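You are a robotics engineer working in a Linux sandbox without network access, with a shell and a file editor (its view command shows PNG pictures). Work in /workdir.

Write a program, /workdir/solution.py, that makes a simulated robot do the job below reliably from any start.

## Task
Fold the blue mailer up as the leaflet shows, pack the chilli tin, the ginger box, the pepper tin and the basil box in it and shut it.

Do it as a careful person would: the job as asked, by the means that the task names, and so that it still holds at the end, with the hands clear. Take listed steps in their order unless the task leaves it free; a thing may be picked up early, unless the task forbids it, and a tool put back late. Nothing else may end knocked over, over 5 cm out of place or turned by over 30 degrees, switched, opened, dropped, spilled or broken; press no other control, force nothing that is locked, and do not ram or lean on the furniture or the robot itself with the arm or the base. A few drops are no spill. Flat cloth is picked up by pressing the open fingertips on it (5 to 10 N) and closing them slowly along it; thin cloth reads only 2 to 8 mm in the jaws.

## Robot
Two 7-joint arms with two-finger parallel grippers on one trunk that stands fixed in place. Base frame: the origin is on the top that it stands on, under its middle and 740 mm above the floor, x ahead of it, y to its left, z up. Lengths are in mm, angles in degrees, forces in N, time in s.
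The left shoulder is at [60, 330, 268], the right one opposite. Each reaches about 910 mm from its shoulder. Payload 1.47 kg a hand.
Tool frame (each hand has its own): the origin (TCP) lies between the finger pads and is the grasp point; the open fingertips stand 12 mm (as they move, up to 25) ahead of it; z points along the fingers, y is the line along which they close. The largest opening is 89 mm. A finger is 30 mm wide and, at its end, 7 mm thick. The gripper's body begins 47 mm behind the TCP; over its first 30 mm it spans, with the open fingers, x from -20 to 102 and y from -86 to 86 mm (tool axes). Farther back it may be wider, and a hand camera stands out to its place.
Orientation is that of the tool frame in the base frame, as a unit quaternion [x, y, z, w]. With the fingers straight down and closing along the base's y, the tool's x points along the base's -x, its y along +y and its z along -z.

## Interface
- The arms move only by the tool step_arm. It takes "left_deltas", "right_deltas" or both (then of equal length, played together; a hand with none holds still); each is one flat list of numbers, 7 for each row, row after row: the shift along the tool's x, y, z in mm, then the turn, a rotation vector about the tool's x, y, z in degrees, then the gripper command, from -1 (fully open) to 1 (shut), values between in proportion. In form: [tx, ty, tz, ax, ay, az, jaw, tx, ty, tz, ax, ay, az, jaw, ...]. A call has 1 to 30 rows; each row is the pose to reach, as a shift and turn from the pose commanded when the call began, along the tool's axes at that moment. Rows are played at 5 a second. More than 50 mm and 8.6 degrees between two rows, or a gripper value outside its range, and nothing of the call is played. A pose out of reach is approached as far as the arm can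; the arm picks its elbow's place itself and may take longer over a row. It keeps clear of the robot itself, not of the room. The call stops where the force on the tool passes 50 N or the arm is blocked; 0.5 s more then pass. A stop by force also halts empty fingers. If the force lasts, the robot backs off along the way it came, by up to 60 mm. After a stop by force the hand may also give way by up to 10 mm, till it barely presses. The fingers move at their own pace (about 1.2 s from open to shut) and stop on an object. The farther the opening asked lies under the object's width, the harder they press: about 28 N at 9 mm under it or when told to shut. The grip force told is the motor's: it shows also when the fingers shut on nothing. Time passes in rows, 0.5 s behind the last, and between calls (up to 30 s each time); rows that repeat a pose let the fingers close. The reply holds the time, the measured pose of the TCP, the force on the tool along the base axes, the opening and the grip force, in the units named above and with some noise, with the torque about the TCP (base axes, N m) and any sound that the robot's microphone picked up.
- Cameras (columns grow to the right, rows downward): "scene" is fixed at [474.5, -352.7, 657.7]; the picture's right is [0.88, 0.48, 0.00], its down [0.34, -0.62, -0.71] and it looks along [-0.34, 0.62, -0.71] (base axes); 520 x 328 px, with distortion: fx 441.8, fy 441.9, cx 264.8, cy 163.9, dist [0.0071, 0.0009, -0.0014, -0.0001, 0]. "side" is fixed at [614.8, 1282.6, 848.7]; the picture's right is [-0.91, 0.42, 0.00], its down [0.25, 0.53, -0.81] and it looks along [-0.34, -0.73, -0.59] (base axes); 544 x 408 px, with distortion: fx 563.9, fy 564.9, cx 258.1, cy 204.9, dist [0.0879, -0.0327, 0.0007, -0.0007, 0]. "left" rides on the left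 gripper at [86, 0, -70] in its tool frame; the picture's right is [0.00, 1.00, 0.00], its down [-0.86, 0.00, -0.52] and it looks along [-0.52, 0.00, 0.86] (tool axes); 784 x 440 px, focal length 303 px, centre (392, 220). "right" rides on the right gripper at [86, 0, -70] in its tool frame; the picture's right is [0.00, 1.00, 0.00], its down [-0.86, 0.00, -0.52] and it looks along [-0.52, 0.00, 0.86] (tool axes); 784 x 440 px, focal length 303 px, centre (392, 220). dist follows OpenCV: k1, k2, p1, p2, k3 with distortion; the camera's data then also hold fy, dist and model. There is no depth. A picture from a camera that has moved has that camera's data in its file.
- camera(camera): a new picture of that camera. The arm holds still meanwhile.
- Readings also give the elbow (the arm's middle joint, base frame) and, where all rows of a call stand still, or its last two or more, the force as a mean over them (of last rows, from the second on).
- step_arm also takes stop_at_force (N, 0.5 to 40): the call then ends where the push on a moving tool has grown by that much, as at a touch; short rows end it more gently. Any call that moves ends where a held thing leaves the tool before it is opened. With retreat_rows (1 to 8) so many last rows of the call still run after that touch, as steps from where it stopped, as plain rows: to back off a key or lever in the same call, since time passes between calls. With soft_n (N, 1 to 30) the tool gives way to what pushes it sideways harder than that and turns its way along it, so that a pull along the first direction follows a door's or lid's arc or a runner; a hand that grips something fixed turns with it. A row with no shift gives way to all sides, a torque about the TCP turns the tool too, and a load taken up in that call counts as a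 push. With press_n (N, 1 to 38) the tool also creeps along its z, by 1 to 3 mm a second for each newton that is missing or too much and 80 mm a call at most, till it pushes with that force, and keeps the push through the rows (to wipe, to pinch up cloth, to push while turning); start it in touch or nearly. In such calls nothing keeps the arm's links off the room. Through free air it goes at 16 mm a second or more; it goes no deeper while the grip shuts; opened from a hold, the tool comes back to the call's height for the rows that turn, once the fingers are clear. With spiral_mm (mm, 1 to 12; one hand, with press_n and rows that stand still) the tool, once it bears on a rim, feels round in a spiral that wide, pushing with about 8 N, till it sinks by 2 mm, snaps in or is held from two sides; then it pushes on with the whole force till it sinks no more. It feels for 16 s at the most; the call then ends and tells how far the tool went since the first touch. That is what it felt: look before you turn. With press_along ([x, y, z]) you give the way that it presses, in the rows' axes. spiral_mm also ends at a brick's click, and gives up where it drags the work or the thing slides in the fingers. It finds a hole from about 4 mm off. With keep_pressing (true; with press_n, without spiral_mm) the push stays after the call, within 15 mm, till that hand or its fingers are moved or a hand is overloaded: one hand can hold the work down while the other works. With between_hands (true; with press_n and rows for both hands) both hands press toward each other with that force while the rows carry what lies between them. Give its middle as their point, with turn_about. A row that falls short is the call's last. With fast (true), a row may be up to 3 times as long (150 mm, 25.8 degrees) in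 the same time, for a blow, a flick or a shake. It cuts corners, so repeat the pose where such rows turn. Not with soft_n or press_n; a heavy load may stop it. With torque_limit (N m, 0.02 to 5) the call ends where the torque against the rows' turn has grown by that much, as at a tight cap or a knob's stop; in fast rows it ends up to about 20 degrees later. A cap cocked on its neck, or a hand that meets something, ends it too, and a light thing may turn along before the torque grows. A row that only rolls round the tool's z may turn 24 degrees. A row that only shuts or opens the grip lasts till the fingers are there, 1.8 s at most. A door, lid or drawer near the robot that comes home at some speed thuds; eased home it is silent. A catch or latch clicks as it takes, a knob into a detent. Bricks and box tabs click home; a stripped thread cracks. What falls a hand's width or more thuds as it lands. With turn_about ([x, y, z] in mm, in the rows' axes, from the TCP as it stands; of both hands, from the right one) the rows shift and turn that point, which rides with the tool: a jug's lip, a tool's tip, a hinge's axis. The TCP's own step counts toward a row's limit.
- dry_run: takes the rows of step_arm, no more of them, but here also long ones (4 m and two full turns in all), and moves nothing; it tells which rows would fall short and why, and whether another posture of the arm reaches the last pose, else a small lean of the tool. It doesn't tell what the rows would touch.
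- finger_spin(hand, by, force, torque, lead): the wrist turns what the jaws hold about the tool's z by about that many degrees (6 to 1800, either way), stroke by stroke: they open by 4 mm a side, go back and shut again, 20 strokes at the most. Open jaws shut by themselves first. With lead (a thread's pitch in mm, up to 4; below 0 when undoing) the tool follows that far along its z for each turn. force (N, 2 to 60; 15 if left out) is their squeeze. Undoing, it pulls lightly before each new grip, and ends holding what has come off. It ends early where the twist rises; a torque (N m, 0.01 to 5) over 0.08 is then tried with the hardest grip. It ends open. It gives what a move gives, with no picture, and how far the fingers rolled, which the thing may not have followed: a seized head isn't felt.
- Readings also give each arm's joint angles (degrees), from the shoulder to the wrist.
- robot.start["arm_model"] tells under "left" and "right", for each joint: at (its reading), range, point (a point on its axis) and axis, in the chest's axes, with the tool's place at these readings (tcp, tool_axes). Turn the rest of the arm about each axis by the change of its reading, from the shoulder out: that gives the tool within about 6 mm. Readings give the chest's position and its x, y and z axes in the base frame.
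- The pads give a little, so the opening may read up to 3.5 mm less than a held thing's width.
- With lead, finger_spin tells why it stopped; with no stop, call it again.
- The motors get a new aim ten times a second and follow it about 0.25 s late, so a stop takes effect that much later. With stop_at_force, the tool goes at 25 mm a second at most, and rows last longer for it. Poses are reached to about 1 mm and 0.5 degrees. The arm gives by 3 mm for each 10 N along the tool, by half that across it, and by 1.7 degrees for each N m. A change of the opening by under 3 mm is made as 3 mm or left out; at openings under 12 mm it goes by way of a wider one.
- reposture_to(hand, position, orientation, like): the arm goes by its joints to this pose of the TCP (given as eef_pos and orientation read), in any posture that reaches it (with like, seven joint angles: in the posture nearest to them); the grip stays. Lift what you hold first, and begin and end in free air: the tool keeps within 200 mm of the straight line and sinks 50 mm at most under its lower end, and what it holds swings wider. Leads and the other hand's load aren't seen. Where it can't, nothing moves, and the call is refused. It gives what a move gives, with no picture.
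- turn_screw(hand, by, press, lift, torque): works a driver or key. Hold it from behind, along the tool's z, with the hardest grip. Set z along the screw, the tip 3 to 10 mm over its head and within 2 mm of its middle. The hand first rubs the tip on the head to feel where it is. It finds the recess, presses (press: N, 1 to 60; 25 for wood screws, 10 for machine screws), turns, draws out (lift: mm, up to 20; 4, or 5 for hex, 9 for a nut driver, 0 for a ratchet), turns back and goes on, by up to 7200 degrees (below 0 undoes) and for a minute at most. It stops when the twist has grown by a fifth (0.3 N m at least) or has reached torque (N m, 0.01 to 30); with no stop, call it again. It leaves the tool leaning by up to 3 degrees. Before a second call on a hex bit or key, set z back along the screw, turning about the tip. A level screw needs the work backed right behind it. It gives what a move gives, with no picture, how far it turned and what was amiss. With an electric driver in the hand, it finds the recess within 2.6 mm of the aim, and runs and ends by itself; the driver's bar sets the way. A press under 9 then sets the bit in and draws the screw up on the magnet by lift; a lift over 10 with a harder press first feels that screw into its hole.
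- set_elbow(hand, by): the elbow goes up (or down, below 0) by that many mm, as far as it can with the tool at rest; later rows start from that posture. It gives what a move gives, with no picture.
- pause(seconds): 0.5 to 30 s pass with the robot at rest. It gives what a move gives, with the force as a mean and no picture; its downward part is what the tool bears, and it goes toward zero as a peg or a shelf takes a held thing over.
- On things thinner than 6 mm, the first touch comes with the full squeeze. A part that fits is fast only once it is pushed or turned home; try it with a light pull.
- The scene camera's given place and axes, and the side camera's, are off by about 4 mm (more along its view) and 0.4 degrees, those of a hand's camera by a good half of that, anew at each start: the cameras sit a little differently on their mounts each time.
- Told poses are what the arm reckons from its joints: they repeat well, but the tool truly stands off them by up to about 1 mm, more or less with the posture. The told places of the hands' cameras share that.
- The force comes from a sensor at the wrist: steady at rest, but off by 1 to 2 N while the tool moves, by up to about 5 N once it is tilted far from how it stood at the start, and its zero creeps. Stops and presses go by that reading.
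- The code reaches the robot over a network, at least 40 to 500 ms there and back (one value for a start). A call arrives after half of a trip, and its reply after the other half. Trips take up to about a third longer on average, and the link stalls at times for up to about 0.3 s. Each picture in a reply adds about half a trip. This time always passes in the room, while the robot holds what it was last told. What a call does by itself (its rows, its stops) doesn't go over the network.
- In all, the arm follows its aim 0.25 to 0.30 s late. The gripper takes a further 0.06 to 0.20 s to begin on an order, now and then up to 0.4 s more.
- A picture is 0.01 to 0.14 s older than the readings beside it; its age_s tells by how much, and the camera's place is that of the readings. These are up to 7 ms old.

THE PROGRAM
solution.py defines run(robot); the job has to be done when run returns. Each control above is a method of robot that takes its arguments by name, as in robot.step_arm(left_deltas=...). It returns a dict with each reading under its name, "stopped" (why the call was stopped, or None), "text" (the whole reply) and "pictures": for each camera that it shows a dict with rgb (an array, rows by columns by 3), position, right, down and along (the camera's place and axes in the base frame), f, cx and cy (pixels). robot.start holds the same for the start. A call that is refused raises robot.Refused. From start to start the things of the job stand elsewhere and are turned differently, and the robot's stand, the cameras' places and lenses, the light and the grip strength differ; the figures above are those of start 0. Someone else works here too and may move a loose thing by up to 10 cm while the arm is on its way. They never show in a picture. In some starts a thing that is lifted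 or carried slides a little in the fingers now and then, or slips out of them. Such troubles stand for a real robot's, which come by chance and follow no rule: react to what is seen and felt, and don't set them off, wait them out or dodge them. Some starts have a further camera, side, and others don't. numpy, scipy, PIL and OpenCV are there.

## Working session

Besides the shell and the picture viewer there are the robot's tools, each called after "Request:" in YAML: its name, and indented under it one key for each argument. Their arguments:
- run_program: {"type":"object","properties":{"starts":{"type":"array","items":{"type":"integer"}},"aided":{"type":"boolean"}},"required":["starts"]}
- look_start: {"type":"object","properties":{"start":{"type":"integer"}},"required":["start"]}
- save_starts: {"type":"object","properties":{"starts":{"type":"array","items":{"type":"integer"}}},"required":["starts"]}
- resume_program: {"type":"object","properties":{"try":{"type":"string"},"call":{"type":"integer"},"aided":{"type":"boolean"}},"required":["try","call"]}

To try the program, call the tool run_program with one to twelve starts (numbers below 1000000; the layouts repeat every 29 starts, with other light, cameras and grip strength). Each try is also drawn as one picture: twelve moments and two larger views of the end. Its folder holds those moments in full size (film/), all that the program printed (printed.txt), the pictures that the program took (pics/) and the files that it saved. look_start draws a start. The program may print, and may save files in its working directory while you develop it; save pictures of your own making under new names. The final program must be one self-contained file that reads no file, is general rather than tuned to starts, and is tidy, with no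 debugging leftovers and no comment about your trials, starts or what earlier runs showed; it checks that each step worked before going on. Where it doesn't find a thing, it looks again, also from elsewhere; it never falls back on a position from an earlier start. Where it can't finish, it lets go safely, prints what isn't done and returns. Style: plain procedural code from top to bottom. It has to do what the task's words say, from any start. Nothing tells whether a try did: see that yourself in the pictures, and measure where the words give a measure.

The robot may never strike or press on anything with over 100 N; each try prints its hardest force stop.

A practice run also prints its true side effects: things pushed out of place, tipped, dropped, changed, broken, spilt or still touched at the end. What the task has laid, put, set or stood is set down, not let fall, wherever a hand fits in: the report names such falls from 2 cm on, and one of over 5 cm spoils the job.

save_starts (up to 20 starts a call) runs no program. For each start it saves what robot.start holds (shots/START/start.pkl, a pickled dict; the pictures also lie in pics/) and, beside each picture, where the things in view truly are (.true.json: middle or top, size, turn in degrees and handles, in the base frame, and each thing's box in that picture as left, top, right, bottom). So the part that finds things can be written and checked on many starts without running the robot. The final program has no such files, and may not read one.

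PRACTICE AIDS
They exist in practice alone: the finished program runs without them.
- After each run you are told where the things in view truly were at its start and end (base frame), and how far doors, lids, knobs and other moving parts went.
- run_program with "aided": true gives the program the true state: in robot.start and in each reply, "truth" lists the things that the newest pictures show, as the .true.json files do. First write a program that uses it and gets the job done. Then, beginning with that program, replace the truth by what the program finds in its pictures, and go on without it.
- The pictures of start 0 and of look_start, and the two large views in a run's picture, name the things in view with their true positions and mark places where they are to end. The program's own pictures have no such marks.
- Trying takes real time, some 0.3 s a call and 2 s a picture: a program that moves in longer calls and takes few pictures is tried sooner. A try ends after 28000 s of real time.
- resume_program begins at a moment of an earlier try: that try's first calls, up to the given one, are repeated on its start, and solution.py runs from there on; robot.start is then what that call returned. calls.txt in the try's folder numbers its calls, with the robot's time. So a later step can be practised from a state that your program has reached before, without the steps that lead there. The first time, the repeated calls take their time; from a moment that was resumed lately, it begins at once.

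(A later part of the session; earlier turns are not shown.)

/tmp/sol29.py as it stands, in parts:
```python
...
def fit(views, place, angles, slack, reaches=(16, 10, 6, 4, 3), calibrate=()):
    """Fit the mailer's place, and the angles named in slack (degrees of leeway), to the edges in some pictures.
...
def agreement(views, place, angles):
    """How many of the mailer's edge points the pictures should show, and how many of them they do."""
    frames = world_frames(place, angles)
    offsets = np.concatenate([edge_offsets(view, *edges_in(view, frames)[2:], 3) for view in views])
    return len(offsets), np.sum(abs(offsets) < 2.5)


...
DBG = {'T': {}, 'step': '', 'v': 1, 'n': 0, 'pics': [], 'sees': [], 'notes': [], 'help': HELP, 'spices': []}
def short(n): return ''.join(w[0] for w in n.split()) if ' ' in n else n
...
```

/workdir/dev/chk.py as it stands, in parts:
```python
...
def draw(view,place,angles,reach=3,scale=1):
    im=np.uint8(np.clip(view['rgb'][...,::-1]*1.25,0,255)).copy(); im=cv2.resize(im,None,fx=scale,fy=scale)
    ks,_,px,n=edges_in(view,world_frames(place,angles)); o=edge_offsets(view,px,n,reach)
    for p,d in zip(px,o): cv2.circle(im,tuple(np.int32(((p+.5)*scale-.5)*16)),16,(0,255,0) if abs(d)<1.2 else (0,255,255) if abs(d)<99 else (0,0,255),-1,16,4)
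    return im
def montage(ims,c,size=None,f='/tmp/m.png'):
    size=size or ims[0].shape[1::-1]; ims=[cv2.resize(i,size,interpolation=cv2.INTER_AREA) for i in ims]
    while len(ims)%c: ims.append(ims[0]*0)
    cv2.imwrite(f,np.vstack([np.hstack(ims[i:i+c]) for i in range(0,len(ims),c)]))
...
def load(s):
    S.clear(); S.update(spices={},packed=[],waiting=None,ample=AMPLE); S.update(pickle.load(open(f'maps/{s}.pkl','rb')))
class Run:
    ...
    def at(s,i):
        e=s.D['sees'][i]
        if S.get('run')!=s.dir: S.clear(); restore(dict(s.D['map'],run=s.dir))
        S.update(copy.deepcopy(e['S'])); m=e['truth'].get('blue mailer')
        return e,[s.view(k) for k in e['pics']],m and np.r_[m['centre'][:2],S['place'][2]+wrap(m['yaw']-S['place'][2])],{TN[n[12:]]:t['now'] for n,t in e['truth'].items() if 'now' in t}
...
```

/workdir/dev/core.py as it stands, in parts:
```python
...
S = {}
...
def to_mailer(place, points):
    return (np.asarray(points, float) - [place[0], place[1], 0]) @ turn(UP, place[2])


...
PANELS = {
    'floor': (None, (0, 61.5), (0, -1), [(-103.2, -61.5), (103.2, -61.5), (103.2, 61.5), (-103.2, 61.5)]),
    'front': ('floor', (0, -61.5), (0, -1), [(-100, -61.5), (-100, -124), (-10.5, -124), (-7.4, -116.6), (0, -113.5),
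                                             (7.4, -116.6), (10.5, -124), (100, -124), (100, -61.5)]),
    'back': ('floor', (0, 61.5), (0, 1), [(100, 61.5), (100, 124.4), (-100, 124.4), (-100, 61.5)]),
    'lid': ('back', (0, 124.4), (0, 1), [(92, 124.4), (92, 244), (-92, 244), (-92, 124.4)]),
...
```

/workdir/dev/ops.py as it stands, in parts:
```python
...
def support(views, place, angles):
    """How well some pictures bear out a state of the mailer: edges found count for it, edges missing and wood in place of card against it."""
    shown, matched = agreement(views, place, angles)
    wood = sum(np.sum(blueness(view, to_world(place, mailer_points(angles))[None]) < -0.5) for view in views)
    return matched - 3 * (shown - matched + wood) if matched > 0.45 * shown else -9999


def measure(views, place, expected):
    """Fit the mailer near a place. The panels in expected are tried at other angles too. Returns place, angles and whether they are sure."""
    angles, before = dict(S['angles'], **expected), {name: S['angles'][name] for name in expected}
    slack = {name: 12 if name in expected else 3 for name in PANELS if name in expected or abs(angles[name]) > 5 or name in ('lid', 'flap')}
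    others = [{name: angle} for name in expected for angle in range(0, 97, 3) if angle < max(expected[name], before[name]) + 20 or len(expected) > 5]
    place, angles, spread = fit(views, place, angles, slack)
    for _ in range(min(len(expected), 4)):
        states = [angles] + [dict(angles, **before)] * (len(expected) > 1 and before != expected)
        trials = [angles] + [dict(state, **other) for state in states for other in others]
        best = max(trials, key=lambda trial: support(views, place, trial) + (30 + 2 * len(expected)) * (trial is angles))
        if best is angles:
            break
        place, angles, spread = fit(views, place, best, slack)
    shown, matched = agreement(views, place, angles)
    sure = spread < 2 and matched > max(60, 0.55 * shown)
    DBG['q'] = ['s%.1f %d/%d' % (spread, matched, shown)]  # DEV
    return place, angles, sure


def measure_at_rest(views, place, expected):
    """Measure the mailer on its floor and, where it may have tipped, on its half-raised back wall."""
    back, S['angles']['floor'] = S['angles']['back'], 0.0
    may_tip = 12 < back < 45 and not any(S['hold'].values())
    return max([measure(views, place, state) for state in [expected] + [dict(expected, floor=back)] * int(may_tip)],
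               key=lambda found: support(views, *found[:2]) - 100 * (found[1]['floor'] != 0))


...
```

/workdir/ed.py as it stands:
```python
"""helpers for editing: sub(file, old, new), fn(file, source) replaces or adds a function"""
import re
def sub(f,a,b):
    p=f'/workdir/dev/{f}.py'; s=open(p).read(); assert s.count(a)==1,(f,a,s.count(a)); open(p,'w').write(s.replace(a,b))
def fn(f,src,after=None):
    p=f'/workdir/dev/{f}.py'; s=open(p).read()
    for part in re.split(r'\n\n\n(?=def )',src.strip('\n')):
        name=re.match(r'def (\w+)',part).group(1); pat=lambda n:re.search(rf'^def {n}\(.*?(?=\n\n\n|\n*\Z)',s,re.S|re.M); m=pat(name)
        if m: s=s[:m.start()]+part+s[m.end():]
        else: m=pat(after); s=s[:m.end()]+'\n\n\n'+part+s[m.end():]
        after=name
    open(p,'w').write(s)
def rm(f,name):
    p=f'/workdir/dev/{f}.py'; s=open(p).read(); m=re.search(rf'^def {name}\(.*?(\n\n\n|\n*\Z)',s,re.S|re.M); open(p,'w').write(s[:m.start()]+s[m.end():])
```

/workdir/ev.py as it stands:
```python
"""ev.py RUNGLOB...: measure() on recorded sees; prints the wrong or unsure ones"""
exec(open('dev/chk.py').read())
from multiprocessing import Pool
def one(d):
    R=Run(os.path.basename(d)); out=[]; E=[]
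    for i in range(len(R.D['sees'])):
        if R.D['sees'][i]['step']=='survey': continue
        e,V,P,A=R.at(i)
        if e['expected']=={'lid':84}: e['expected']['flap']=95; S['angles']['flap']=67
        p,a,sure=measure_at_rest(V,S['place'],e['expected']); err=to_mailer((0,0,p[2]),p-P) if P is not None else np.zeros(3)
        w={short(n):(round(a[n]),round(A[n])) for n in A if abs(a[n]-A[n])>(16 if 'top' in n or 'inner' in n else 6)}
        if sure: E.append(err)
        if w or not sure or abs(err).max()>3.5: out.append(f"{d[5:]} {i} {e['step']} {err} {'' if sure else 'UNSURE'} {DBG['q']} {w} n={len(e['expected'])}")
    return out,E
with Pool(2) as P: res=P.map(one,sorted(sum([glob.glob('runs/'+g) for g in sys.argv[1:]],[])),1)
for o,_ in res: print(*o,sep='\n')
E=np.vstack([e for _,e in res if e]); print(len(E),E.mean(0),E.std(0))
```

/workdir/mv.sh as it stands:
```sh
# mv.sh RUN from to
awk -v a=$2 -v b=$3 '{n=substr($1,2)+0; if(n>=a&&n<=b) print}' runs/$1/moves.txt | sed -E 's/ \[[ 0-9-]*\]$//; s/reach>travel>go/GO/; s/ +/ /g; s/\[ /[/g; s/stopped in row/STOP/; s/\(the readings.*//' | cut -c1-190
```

```bash
cd /workdir && export OMP_NUM_THREADS=1 OPENBLAS_NUM_THREADS=1; cat > /tmp/a.py <<'E'
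exec(open('dev/chk.py').read())
for run,i in (('069_start13',13),('069_start18',12)):
    R=Run(run); e,V,P,A=R.at(i); print(S['place'],P,S['angles']['back'],S['angles']['front'],S['hold'])
    for pl in (S['place'],P):
      for ex in ({},{'floor':S['angles']['back']}):
        p,a,sure=measure(V,pl,ex); print(p,sure,DBG['q'],support(V,p,a),{short(n):round(a[n]) for n in a if abs(a[n])>3})
R=Run('069_start13'); e,V,P,A=R.at(22); p,a,sure=measure_at_rest(V,S['place'],e['expected']); print(S['place'],p,P)
montage([draw(v,p,a,scale=2) for v in V],2,(700,420))
E
python /tmp/a.py
```

```text
[255.   54.4 302.8] [242.  49. 300.] 30.177472668601187 79.29712872776807 {'left': None, 'right': None}
[238.8  46.9 299.8] True ['s1.4 406/657'] -932 {'front': 80, 'back': 12, 'lid': -12, 'flap': -4}
[238.7  43.5 300.5] True ['s1.3 423/631'] -474 {'floor': 43, 'front': 78, 'back': 43}
[239.1  48.4 299.6] True ['s1.6 396/648'] -933 {'front': 79, 'back': 13, 'lid': -11, 'flap': -3}
[237.   44.1 300. ] True ['s0.7 635/688'] 227 {'floor': 27, 'front': 74, 'back': 29}
[294.1  20.8 289.2] [274.  15. 287.] 23.937947516056497 62.61371153783455 {'left': None, 'right': None}
[269.9  12.  287. ] True ['s1.8 300/496'] -771 {'front': 62, 'back': 5, 'lid': -7}
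[269.2  14.  286.8] True ['s1.5 353/473'] -256 {'floor': 41, 'front': 60, 'back': 38, 'lid': 4}
[269.7  12.2 287. ] True ['s1.8 301/497'] -773 {'front': 62, 'back': 5, 'lid': -7}
[269.   12.7 286.9] True ['s0.9 499/530'] 220 {'floor': 23, 'front': 73, 'back': 25}
[233.6  36.7 308.9] [239.3  33.5 308.7] [235.  38. 309.]
```

View /tmp/m.png

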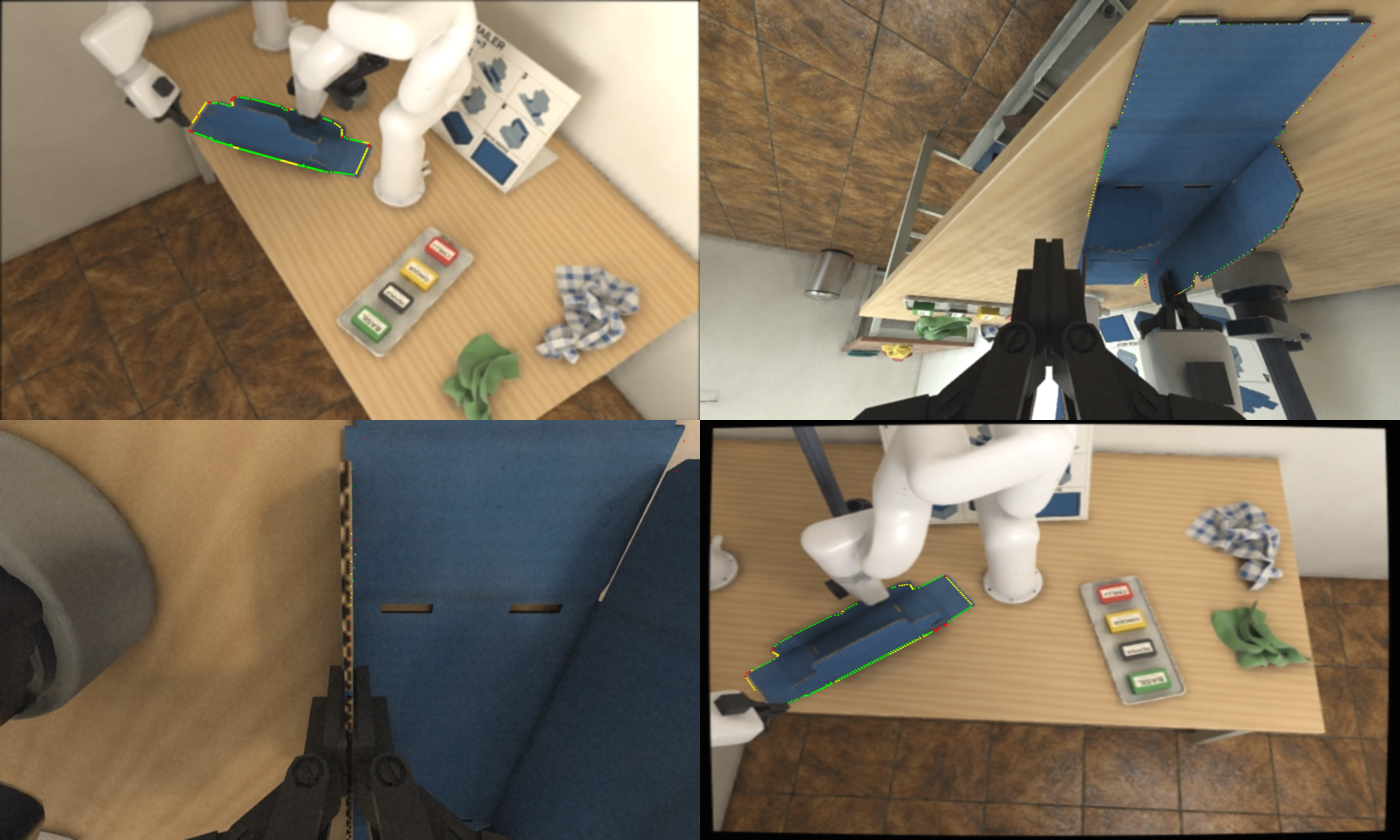

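```bash
cd /workdir && export OMP_NUM_THREADS=1 OPENBLAS_NUM_THREADS=1; python - <<'E'
from ed import *
fn('ops','''
def measure_at_rest(views, place, expected):
    """Measure the mailer as it lies on its floor or, if it has tipped, on its half-raised back wall."""
    back, S['angles']['floor'] = S['angles']['back'], 0.0
    level = measure(views, place, expected)
    if 12 < back < 45 and not any(S['hold'].values()):
        tipped_back = measure(views, level[0], dict(expected, floor=back))
        if tipped_back[1]['floor'] > 8 and support(views, *tipped_back[:2]) > support(views, *level[:2]) + 100:
            return tipped_back
    return level
''')
E
cat > /tmp/a.py <<'E'
exec(open('dev/chk.py').read())
for run,i in (('069_start13',13),('069_start18',12)):
    R=Run(run); e,V,P,A=R.at(i); p,a,sure=measure_at_rest(V,S['place'],{}); print(p,sure,DBG['q'],support(V,p,a),{short(n):round(a[n]) for n in a if abs(a[n])>3})
for run,i in (('069_start13',22),('069_start13',16),('069_start18',29),('069_start13',31)):
    R=Run(run); e,V,P,A=R.at(i); ex=e['expected']; an=dict(S['angles'],**ex); print({short(n):(round(an[n],1),A.get(n)) for n in an if 'outer' in n or 'top' in n or 'inner' in n})
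    slack = {name: 12 if name in ex else 3 for name in PANELS if name in ex or abs(an[name]) > 5 or name in ('lid', 'flap')}
    for pl,re,an in ((S['place'],(16,10,6,4,3),an),(S['place'],(5,4,3,3),an),(P,(3,3,3),an),(S['place'],(16,10,6,4,3),{n:v*(abs(v)>5) for n,v in an.items()})):
        p,a,s=fit(V,pl,an,slack,re); print(' ',to_mailer((0,0,p[2]),p-P),agreement(V,p,a),support(V,p,a),[round(a[n]) for n in ex])
E
python /tmp/a.py
```

```text
[237.   44.1 300. ] True ['s0.7 635/688'] 227 {'floor': 27, 'front': 74, 'back': 29}
[269.   12.6 286.9] True ['s1.0 499/530'] 220 {'floor': 23, 'front': 73, 'back': 25}
{'ro': (1.7, None), 'rt': (1.4, None), 'ri': (1.6, 0.1), 'lo': (2.4, 0.1), 'lt': (3.2, 0.0), 'li': (3.8, -0.0)}
  [ 6.2  0.5 -0.3] (595, 479) -289 [84]
  [-0.3 -1.1  0.1] (597, 477) -222 [84]
  [-0.2 -1.2  0.2] (606, 484) -215 [84]
  [ 2.4 -1.7 -0. ] (620, 541) 4 [84]
{'ro': (1.7, -0.0), 'rt': (1.4, -0.3), 'ri': (1.6, 0.3), 'lo': (2.4, None), 'lt': (3.2, None), 'li': (3.8, None)}
  [ 6.  -2.1 -0.7] (539, 438) -12 [77]
  [-1.7 -2.1 -0.7] (514, 415) -23 [77]
  [-1.2 -2.1 -0.7] (515, 415) -20 [77]
  [ 0.7 -2.  -0.5] (546, 513) 300 [79]
{'ro': (0.1, None), 'rt': (3.7, None), 'ri': (4.3, 0.2), 'lo': (0.0, 0.2), 'lt': (3.9, -0.1), 'li': (-0.2, -0.1)}
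  [ 6.6 -0.4  0.2] (488, 385) -263 [84]
  [ 6.6 -0.3  0.1] (491, 382) -281 [84]
  [ 1.8 -0.2  0.2] (485, 395) -169 [84]
  [ 0.7 -0.2  0.3] (478, 427) -32 [84]
{'ro': (43.0, 44.4), 'rt': (25.8, 20.5), 'ri': (15.8, 19.8), 'lo': (-1.5, None), 'lt': (1.5, None), 'li': (3.1, -0.0)}
  [-3.5  0.7 -0.1] (565, 508) -53 [86]
  [-1.8  0.7 -0.1] (562, 494) -76 [83]
  [-1.8  0.7 -0.1] (557, 479) -91 [84]
  [-2.4  0.8 -0.1] (570, 527) 26 [84]
```

```bash
cd /workdir && export OMP_NUM_THREADS=1 OPENBLAS_NUM_THREADS=1; python - <<'E'
from ed import *
sub('ops',"""    place, angles, spread = fit(views, place, angles, slack)
    for _""","""    place, angles, spread = fit(views, place, {name: angles[name] * (name in slack) for name in PANELS}, slack)
    for _""")
E
time python ev.py 069_start13 069_start17 069_start15 069_start20 2>&1 | cut -c1-200 | tail -30; cat dd.sh; cat dev/dry.py | cut -c1-220
```

```text
069_start13 13 raise_back [ 1.8 -6.8 -0. ]  ['s0.7 635/688'] {} n=0
069_start13 14 raise_back [ 1.8 -6.8 -0.4]  ['s0.8 611/823'] {'lid': (-6, 0), 'back': (5, 28)} n=16
069_start13 15 raise_back [ 2.4 -7.  -0.8]  ['s1.1 400/673'] {'back': (0, 28)} n=0
069_start13 62 shut_lid [-0.7  2.5 -0.2]  ['s0.9 575/621'] {'flap': (91, 98)} n=2
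069_start15 73 shut_lid [-1.3 -0.7  0.5]  ['s1.0 582/682'] {'flap': (68, 89)} n=0
069_start15 75 shut_lid [-1.8 -0.5 -0.1]  ['s0.9 489/636'] {'flap': (70, 105), 'lid': (35, 52)} n=0
069_start15 77 shut_lid [-1.3 -2.   0.9]  ['s0.9 539/800'] {'flap': (69, 79), 'lid': (53, 67)} n=0
069_start15 78 shut_lid [-0.5 -1.4  0.6]  ['s0.6 737/861'] {'rfe': (83, 90)} n=16
069_start15 79 shut_lid [-1.5 -6.7  0.6]  ['s1.0 495/743'] {'flap': (68, 79), 'lid': (55, 68), 'rfe': (82, 90)} n=0
069_start17 37 roll_first_wall [-0.7  0.8 -0.7]  ['s0.7 382/426'] {'lbe': (77, 88)} n=1
069_start17 65 fold_flap [-0.1  0.   0.3]  ['s0.6 591/737'] {'flap': (76, 25)} n=2
069_start20 47 roll_first_wall [-0.6  0.8 -0.1]  ['s0.9 362/416'] {'lbe': (79, 88)} n=1
069_start20 60 pack [ 1.1 -0.1 -0.5]  ['s0.7 562/651'] {'lid': (-8, -2)} n=0
069_start20 61 fold_wing [-0.7 -0.3 -0.5]  ['s0.6 457/540'] {'lid': (-8, -2)} n=0
069_start20 62 fold_wing [-0.9  0.1  0.1]  ['s0.6 434/502'] {'lid': (-7, -1)} n=0
069_start20 75 shut_lid [ 2.3  0.1 -0.4]  ['s0.8 584/621'] {'flap': (85, 96)} n=2
299 [0.  0.2 0. ] [1.2 1.4 0.4]
# dd.sh NAME...: dry runs, two at a time, trouble only
export OMP_NUM_THREADS=1 OPENBLAS_NUM_THREADS=1
echo $@ | tr ' ' '\n' | xargs -P2 -I{} sh -c 'python dev/dry.py {} > /tmp/dry_{}.txt 2>&1'
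for n in $@; do tr -s ' ' < /tmp/dry_$n.txt | awk '/^==/{step=$5} /^ plan/&&$2<8{printf "%s:%s ",step,$2} /BADROUTE/{printf "[%s %s %s] ",step,substr($2,10),$3} /bring/{printf "bring(%s,%s) ",$3,$4} /^####|^end|FAILED|^[a-z ]+: |Error|hemmed/{printf "%s; ",$0} END{print ""}'; done
"""The whole job on a kinematic stand-in, with a saved map."""
exec(open('dev/chk.py').read())
from mock import Mock
def fake_survey(attempt):
    for h in HANDS: rise(h,335); swing(h,lookouts(h,0)[-1])
fake_survey.__name__='survey'; survey=fake_survey
def see(expected={},**k): S['angles']=dict(S['angles'],**expected); DBG['see']=DBG.get('see',0)+1
def pictures(names): return []
def require(c,t):
    if not c and any(w in str(t) for w in ('room','way','reach')): raise Failed(t)
def find_spice(v,name,spots,top): t=T[name]; return LAST.get(name,np.array([*t['centre'][:2],t['yaw'],26])),1
LAST={}
plain_out=bring_out
def bring_out(n): plain_out(n); LAST[n]=S['spices'][n]
def audit_spice(*a): pass
plain_go=go
def go(hand,pose):
    r=route(hand,S['aim'][hand],pose)[0] if distance(S['aim'][hand],pose)>22 else 0
    if r<-12:
        f=f'/tmp/bad_{s}_{DBG["n"]}'; print('   BADROUTE',f,round(r)); pickle.dump((dict(small(),**{k:S[k] for k in ('heights','table','reply')}),hand,pose),open(f+'.pkl','wb'))
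        cv2.imwrite(f+'.png',np.hstack([plan_view([S['place']],dict(S['aim'],**{hand:p})) for p in (S['aim'][hand],pose)]))
    plain_go(hand,pose)
for s in sys.argv[1:]:
    if os.path.exists(f'maps/{s}.pkl') and '_' in s: st=pickle.load(open(f'maps/{s}.pkl','rb')); s=int(s.split('start')[1])%29
    elif '_' in s:
        D=pickle.load(open(f'runs/{s}/dbg.pkl','rb')); s=int(s.split('start')[1])%29; st=dict(D['map'],place=[n for n in D['notes'] if n[1]!='survey'][0][3]['place'])
    else: s=int(s); st={k:v for k,v in pickle.load(open(f'maps/{s}.pkl','rb')).items() if k in('place','table','heights')}
    print('########',s); LAST.clear(); T=tr.truth(s); DBG['f']=open('/tmp/moves.txt','w'); DBG['see']=DBG['n']=0; DBG['k']=-1
    begin(Spy(Mock(s))); S['spices']={n:find_spice(0,n,0,0)[0] for n in SPICES}; restore(st)
    try: main()
    except Failed as e: print('FAILED',e)
    print('end',DBG['n'],DBG['see'],round(S['reply']['time_s']))
real	2m34.976s
user	4m20.569s
sys	0m1.074s
```

```bash
cd /workdir && sed -i 's/^def go(hand,pose):/def go(hand,pose,again=True):/; s/    plain_go(hand,pose)/    plain_go(hand,pose,again)/; s/r=route(hand,S\[.aim.\]\[hand\],pose)\[0\]/r=route(hand,S["aim"][hand],pose,600)[0]/' dev/dry.py && time sh dd.sh 069_start28 069_start11 069_start15 069_start17 069_start20 067_start28; grep -h "way\|pushes\|plan\|==" /tmp/dry_069_start28.txt | cut -c1-100 | head -50
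```

```text
######## 28; end 416 79 841; 
######## 11; crease_back:3 end 440 83 852; 
######## 15; raise_strip:7 bring(-2,-13) end 426 77 839; 
######## 17; bring(20,-116) bring(20,-123) end 393 65 770; 
######## 20; raise_front:5 end 416 78 791; 
######## 28; [raise_front 28_19 -13] end 434 82 871; 
== 0 t=0 cpu=0 survey 
== 3 t=5 cpu=0 raise_front 
   pushes 0 1 832 [ 147.8 -128.6  -75.5] 1
   pushes 1 11 669 [126.  -86.8 -47.1] 1
   pushes 2 71 339 [ 196.9 -166.3 -126.7] 2
   pushes 3 355 384 [ 167.2 -155.6 -131.2] 3
   pushes 4 797 251 [161.3  47.   20.2] 6
   pushes 5 840 175 [ 236.3 -132.9 -137.8] 9
   pushes 6 640 158 [166.2 -59.9  46.1] 9
   plan 17 right (array([45., 44., 28.]), 0) [3]
== 92 t=197 cpu=30 crease_back 
   way 6374 4827 93 29 9 [326.2 -79.9 106.1] 48
   plan 17 right (array([30. , 99.5, 31. ]), 90) [1]
== 127 t=261 cpu=52 raise_front 
   way 5102 2944 76 34 5 [263.  -40.8 146.1] 53
   way 5102 2944 63 21 2 [263.  -40.8 146.1] 55
   plan 22 left (array([-45.,  44.,  28.]), 180) [3]
== 151 t=306 cpu=55 raise_back 
   way 4823 2870 62 57 16 [ 418.1 -328.   156.1] 56
   plan 21 right (array([214.,   0.,  28.]), 0) [2]
== 174 t=355 cpu=57 fold_ears  -1
   way 9412 7983 40 27 10 [ 236.8 -171.   506.1] 59
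   plan 16 right (array([ 72. , -61.5,  55. ]), 0) [0 0]
== 191 t=400 cpu=59 raise_strip  -1
   plan 21 right (array([ 72. , -61.5,  55. ]), 0) [1]
== 203 t=428 cpu=59 fold_ears  1
   way 11755 9986 57 27 8 [ 296.8 -271.   806.1] 67
   way 11755 9986 55 25 7 [ 296.8 -271.  1166.1] 74
   way 11755 9986 27 0 1 [ 296.8 -271.  1166.1] 77
   plan 12 left (array([-72. , -61.5,  55. ]), 180) [0 0]
== 225 t=478 cpu=77 roll_first_wall  -1
   plan 21 right (array([102. ,   3.1,  79.5]), 0) [1 0]
== 241 t=508 cpu=77 raise_strip  1
   plan 12 left (array([-72. , -61.5,  55. ]), 180) [0]
== 259 t=546 cpu=77 roll_second_wall  1
   way 18979 16917 5 2 3 [ 296.8 -271.  1186.1] 80
   plan 32 left (array([-72. , -61.5,  55. ]), 180) [0]
== 267 t=563 cpu=80 pack  chilli tin
   way 20955 18717 73 28 22 [ 416.8 -291.  1396.1] 95
   plan 29 right None [0]
== 291 t=611 cpu=96 pack  ginger box
   plan 29 right None [0]
== 306 t=635 cpu=96 pack  pepper tin
   plan 29 right None [0]
== 320 t=660 cpu=96 pack  basil box
   plan 29 right None [0]
== 332 t=680 cpu=96 fold_wing  1
   plan 20 right (array([-64.,  64., 218.]), 0) [1]
== 342 t=704 cpu=97 fold_wing  -1
   way 22194 19826 54 23 7 [ 316.8 -171.  1746.1] 106
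real	7m26.541s
user	12m3.878s
sys	0m2.237s
```

```bash
cd /workdir && grep -H "has moved\|not where\|left the fingers\|not in the fingers\|thud\|held thing" runs/0[4-6]*/log.txt | cut -c1-130 | awk -F: '{c[$1" "$2":"$3]++} END{for(k in c) print k, c[k]}' | sort | cut -c1-150 | head -30; grep -h "in fingers" runs/06*/log.txt | awk '{gsub(/[][]/,""); if ($4>3||$4<-3) print}' | head; cat > /tmp/a.py <<'E'
import pickle,glob,numpy as np
for d in sorted(glob.glob('runs/06[3-9]_*')):
    try: D=pickle.load(open(d+'/dbg.pkl','rb'))
    except: continue
    first={}
    for e in D['sees']:
        if e['step'] in('pack','fold_wing'): break
        for n,t in e['truth'].items():
            if 'mailer ' in n and 'leaflet' not in n or n=='blue mailer' or 'centre' not in t: continue
            c=np.array(t['centre'][:2]); 
            if n in first and np.linalg.norm(c-first[n])>6: print(d,e['n'],e['step'],n,first[n],c)
            first[n]=c
E
python /tmp/a.py | head -20
```

```text
runs/042_start5/log.txt raise back: the mailer has moved 2
runs/063_start0/log.txt FAILED stopped in row 7 (right hand): the held thing left the tool; the commanded pose is now the measured 1
runs/067_start6/log.txt   #529 t=868 l set_down>set_jaw tip [ 62.4 276.5 334.5] F [0.5 0.4 0.7] oF [ 0.2  0.3 -0.4] op 88.9   ['he: 1
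runs/069_start13/log.txt raise back: the mailer has moved 1
runs/069_start15/log.txt shut lid: the mailer has moved 3
runs/069_start18/log.txt pack: the chilli tin has left the fingers 1
runs/069_start18/log.txt raise back: the mailer has moved 1
runs/069_start18/log.txt raise front: the mailer has moved 1
   in fingers -2.2  3.4 -2.6 0.73
   in fingers -0.4  3.3 -2.8 0.64
   in fingers -1.9  4.1 -1.6 0.8
   in fingers -1.6  3.6 -2.1 0.75
   in fingers -1.7  3.3 -0.8 0.79
   in fingers  1.6 -6.7 -1.2 0.1
   in fingers -2.8  4.4 -2.8 0.84
   in fingers  4.5 -9.5  1.4 0.11
   in fingers -0.2  3.2 -2.  0.68
runs/067_start11 157 raise_front mailer leaflet [442.  63.] [454. 100.]
runs/069_start11 373 raise_back mailer leaflet [442.  63.] [450.  69.]
```

```bash
cd /workdir && awk '/^== [0-9]+ .*pack/{on=1} /fold_wing/{on=0} on' runs/069_start18/log.txt | cut -c1-170 | head -40; n=$(grep -m1 "^== .*pack" runs/069_start18/log.txt | cut -d' ' -f2); sh mv.sh 069_start18 $((n+14)) $((n+50)) | sed -E 's/oF [^]]*\]//' | cut -c1-150; grep -B3 -A2 "in fingers.* 0\.11\?$" runs/06*/log.txt | cut -c1-200
```

```text
== 457 t=806 cpu=132 pack  chilli tin
## 463 pic200 chilli tin [ 27.4 529.2 100.8  25.5] 0.88 (array([-1.6,  0.2, -0.2]), 15.0, 0) in box [360.2 222.6] 1
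   bring out 20 -140 [ 28.  529.6 101.8  26.3] [  8.  669.6  80. ] 20.0
   pick rooms 20 -284
   plan 18 left None [0]
## 473 pic201 chilli tin [  7.  670.4  80.1  21.7] 0.92 (array([-1. ,  0.4,  0.1]), 11.0, 0) in box [502.9 218.7] -20
## 486 see47 t=854 [307.1 213.8 820.1] [-0.9  0.8  0.1] s0.6 681/800    
pack: the chilli tin has left the fingers
== 491 t=863 cpu=134 pack 1 chilli tin
## 495 see48 t=863 [306.6 213.3 820.1] [-1.4  0.3  0.1] s0.7 875/962    front=89/90 back=90/89 lid=0/2 flap=4/1 rfe=90 rbe=90 rw=-0/-1 ro=91 rt=77/84 ri=90 lfe=90 lbe=90 
## 525 pic219 chilli tin [ 11.9 670.4  88.9  22.7] 0.68 (array([ 0.9,  0.4, -0.1]), 11.0, 0) in box [501.7 209.8] -11
   pick rooms 20 -292
   plan 17 left None [0]
## 529 pic220 chilli tin [ 10.4 670.1  87.3  21.6] 0.72 (array([-0.6,  0.1, -1.7]), 11.0, 0) in box [501.7 211.3] -13
## 540 see49 t=960 [307.2 213.3 820. ] [-0.8  0.3  0. ] s0.7 585/663    
   in fingers [-0.2 -0.2 -1.2] 0.86
## 550 pic226 chilli tin [260.  256.9 102.6  24.8] 0.85 (array([ 1. , -0.1,  0.6]), 14.0, 0) in box [51.2 38.9] 3
== 550 t=978 cpu=164 pack  ginger box
   pick rooms 1 -159
   plan 17 left None [0]
## 554 pic227 ginger box [108.2 545.1 101.5  27.7] 0.95 (array([1.2, 0.1, 0.5]), 15.0, 0) in box [361.4 138.2] 1
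## 565 see50 t=998 [297.2 214.6 818.3] [-0.8  1.6  0.3] s0.8 556/635    
   in fingers [-1.2  1.6 -1.3] 0.79
## 573 pic233 ginger box [270.1 174.   98.5  26. ] 0.93 (array([-0.9, -1. ,  0.5]), 14.0, 0) in box [-36.3  32.8] 0
== 573 t=1012 cpu=164 pack  pepper tin
   pick rooms 20 -178
   plan 12 left None [0]
## 576 pic234 pepper tin [184.6 560.3 101.3  26.1] 0.94 (array([-1.4, -0.7,  0.3]), 15.0, 0) in box [358.4  61.4] 3
## 587 see51 t=1030 [295.6 213.9 817.9] [-0.4  0.9 -0.1] s0.6 589/664    
   in fingers [-0.4  0.2 -2.1] 0.94
## 597 pic240 pepper tin [311.6 267.7 100.6  25. ] 0.9 (array([-2.4, -0.3,  2.6]), 14.0, 0) in box [ 51.1 -23.2] 3
== 597 t=1049 cpu=165 pack  basil box
   pick rooms 20 -204
   way 12390 11362 57 38 18 [315.6  13.9 987.9] 180
## 604 see52 t=1075 [295.3 213.1 817.8] [-0.7  0.1 -0.2] s0.6 574/629    
## 613 see53 t=1086 [295.5 213.2 818.1] [-1.5  0.2  0.1] s0.6 473/520    
## 619 see54 t=1097 [315.4  13.8 987.4] [-0.6 -0.2 -0.6] s0.6 416/447    
   plan 42 left None [0]
## 625 pic253 basil box [262.3 575.6 101.   25. ] 0.83 (array([-1.7, -0.4, -0. ]), 15.0, 0) in box [-558.8  -78.2] 14
   route left -2 [270.9 577.2 125. ] [219.  516.5 125. ] [238.8 117.4 125. ] [296.7  48.6 125. ]
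 #471 t=834 l bring_out>rise tip [499.5 218.7 71.5] F [0.2 1.2 0.9]  op 68.0 
 #472 t=837 l pick>travel>go tip [499.6 211.3 62. ] F [0.1 1.4 1. ]  op 88.8 
 #474 t=839 l pick tip [500.4 212. 42. ] F [0.5 1.2 0.6]  op 88.8 
 #475 t=841 l pick tip [500.5 212.2 17.3] F [0.2 1.2 0.4]  op 88.8 
 #476 t=843 l pick tip [501. 213.1 11. ] F [0.2 1.1 1. ]  op 70.0 g28 
 #477 t=844 l pick tip [500.6 212.7 40.9] F [-0. 1.1 0.4]  op 70.0 
 #478 t=846 r reach>travel>make_way>watch>go tip [-115.3 10.4 151.1] F [1.3 0.3 0.4]  op 39.5 STOP 1 (left hand): the held thing left the tool 
 #479 t=848 r reach>travel>make_way>watch>go tip [-323.7 -4.2 195.1] F [0.3 0. 0.1]  op 39.5 
 #480 t=849 l GO tip [500.5 213.1 102.6] F [0.6 1.5 0.5]  op 56.0 
 #481 t=852 l GO>swing tip [24.8 -16.4 102.7] F [-0.3 0.9 0.2]  op 56.0 
 #482 t=854 l GO tip [25.2 -15.9 91.2] F [0.1 0.9 0.2]  op 56.0 
 #487 t=857 l GO tip [24.9 -16.6 90.9] F [-0.1 1.2 0.6]  op 56.0 
 #488 t=858 r set_jaw tip [-326. -2.9 197.7] F [0.1 0.2 -0.2]  op 59.6 
 #489 t=860 l rise tip [25.3 -17. 147.7] F [0.2 1. 0.9]  op 56.0 
 #490 t=862 l watch>go tip [-55.4 -91.7 198. ] F [0.4 1.2 0.7]  op 56.0 
 #491 t=863 r watch>go tip [-325.9 -2.9 197.7] F [0.1 0.2 -0.2]  op 59.6 
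 #496 t=877 l look_round>set_jaw tip [-55.2 -92.3 195.6] F [0.2 1.3 0.4]  op 0.0 g21 
 #497 t=878 l look_round>rise tip [-54.4 -92.3 310.1] F [0.8 1. 0.2]  op 0.0 g21 
 #498 t=880 r look_round>set_jaw tip [-325.6 -3.1 194.7] F [0.2 0.2 -0.3]  op 0.0 g21 
 #499 t=882 r look_round>rise tip [-326. -3.6 309.4] F [0.6 -0. -0.4]  op 0.0 g21 
 #500 t=884 r look_round>swing tip [-506.7 -62. 310.2] F [0.4 0.1 -0.2]  op 0.0 g21 
 #501 t=887 l look_round>swing tip [71.2 -44.5 310.1] F [0.2 1. 0.4]  op 0.0 g21 
 #504 t=892 l look_round>swing tip [71. -44.6 309.8] F [0.1 1. -0.1]  op 0.0 g21 
 #507 t=896 l look_round>swing tip [70.9 -44.5 309.4] F [0.2 1.3 0.1]  op 0.0 g21 
runs/069_start14/log.txt-## 474 pic182 basil box [301.8 602.7 117.3  26.1] 0.81 (array([-1.2, -1.3, -0.7]), 15.0, 0) in box [ 477.8 -203.1] 3
runs/069_start14/log.txt-   route left -1 [309.7 606.7 170. ] [249.4 539.9 170. ] [283.6 122.5 170. ] [349.6  61.3 170. ]
runs/069_start14/log.txt-## 487 see40 t=676 [316.8  84.4 474.6] [-1.2  1.4 -0.4] s0.6 445/550    
runs/069_start14/log.txt:   in fingers [ 1.6 -6.7 -1.2] 0.1
runs/069_start14/log.txt-## 495 pic188 basil box [355.7  61.  114.2  24. ] 0.59 (array([-1.3, -3. , -0.8]), 14.0, 0) in box [-37.5 -25.6] 0
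runs/069_start14/log.txt-== 495 t=686 cpu=68 fold_wing  1
--
runs/069_start17/log.txt-## 490 pic195 chilli tin [  2.5 664.  162.9  21.2] 0.88 (array([-0.5,  1. ,  2.9]), 11.0, 0) in box [642.2 395.3] 84
runs/069_start17/log.txt-   route left -5 [ -0.1 655.3 125. ] [287.5 -23.2 125. ]
runs/069_start17/log.txt-## 502 see45 t=763 [ 263.   -44.7 1158. ] [-1.   1.3 -0. ] s0.6 456/533    
runs/069_start17/log.txt:   in fingers [ 4.5 -9.5  1.4] 0.11
runs/069_start17/log.txt-## 512 pic201 chilli tin [238.5  12.6  75.5  24.3] 0.81 (array([-1.5,  0.6, -2.5]), 14.0, 0) in box [50.9 35.9] -3
runs/069_start17/log.txt-== 512 t=779 cpu=126 pack  ginger box
```

```bash
cd /workdir && export OMP_NUM_THREADS=1 OPENBLAS_NUM_THREADS=1 && python build.py && wc -l solution.py dev/*.py && cat build.py final.py dev/end.py
```

```text
  2004 solution.py
     6 dev/c1.py
     8 dev/c2.py
    11 dev/c3.py
    95 dev/chk.py
   313 dev/core.py
    59 dev/dbg.py
    74 dev/dbg_old.py
    32 dev/dry.py
    19 dev/e1.py
    26 dev/e2.py
    15 dev/e3.py
    32 dev/e4.py
    52 dev/e5.py
    43 dev/e6.py
    60 dev/e7.py
    48 dev/e8.py
    30 dev/e9.py
    12 dev/end.py
    11 dev/g.py
    60 dev/h.py
    15 dev/k0.py
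    10 dev/k1.py
     8 dev/k2.py
   121 dev/lib0.py
    40 dev/m1.py
    21 dev/m10.py
    16 dev/m11.py
    10 dev/m2.py
    44 dev/m3.py
     9 dev/m4.py
    48 dev/m5.py
    20 dev/m6.py
     4 dev/m7.py
     4 dev/m8.py
     6 dev/m9.py
    15 dev/mapview.py
    28 dev/mock.py
   443 dev/ops.py
   227 dev/ops_old.py
   321 dev/ops_v2.py
   174 dev/plan.py
    88 dev/room.py
   483 dev/steps.py
   211 dev/strokes.py
    12 dev/top.py
   231 dev/vis.py
    24 dev/viz.py
    12 dev/x1.py
     8 dev/x2.py
     5 dev/x3.py
    17 dev/x4.py
  5685 total
"""build.py [help] [stop=K] [from=RUN:CALL] [exp=FILE]: writes the development solution.py"""
import sys,pickle,zlib,base64,glob
PARTS='core vis room strokes plan ops steps'.split()
def write(path,helped=False,stop=99,state='',exp=None):
    open(path,'w').write(''.join(open(f'/workdir/dev/{p}.py').read() for p in PARTS)+f'\nHELP, STOP, STATE = {helped}, {stop}, {state!r}\n'+open('/workdir/dev/dbg.py').read()+(open(exp).read() if exp else ''))
if __name__=='__main__':
    a=dict((x.split('=')+[1])[:2] for x in sys.argv[1:]); state=''
    if 'from' in a:
        r,n=a['from'].split(':'); n=int(n); D=pickle.load(open(f'runs/{r}/dbg.pkl','rb')); m,step,att,st,k=[x for x in D['notes'] if x[0]<=n][-1]
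        if m!=n:
            e=[e for e in D['sees'] if e['n']==n][0]; st=dict(e['S'],place=e['got'][0],angles=e['got'][1])
        state=base64.b64encode(zlib.compress(pickle.dumps((n,k,dict(st,**D['map']))))).decode(); print('resume at',step,k)
    write('solution.py','help' in a,int(a.get('stop',99)),state,a.get('exp'))
"""writes the final solution.py"""
import py_compile
text=''.join(open(f'/workdir/dev/{p}.py').read() for p in 'core vis room strokes plan ops steps end'.split())
open('/workdir/solution.py','w').write(''.join(l for l in text.splitlines(True) if '# DEV' not in l))
py_compile.compile('/workdir/solution.py',doraise=True)


def run(robot):
    begin(robot)
    try:
        main()
    except Failed as step:
        print('Not done: the step "%s" and those after it.' % step)
        try:
            recover()
        except (Failed, robot.Refused) as trouble:
            print('Not done: taking the hands clear (%s).' % trouble)
```

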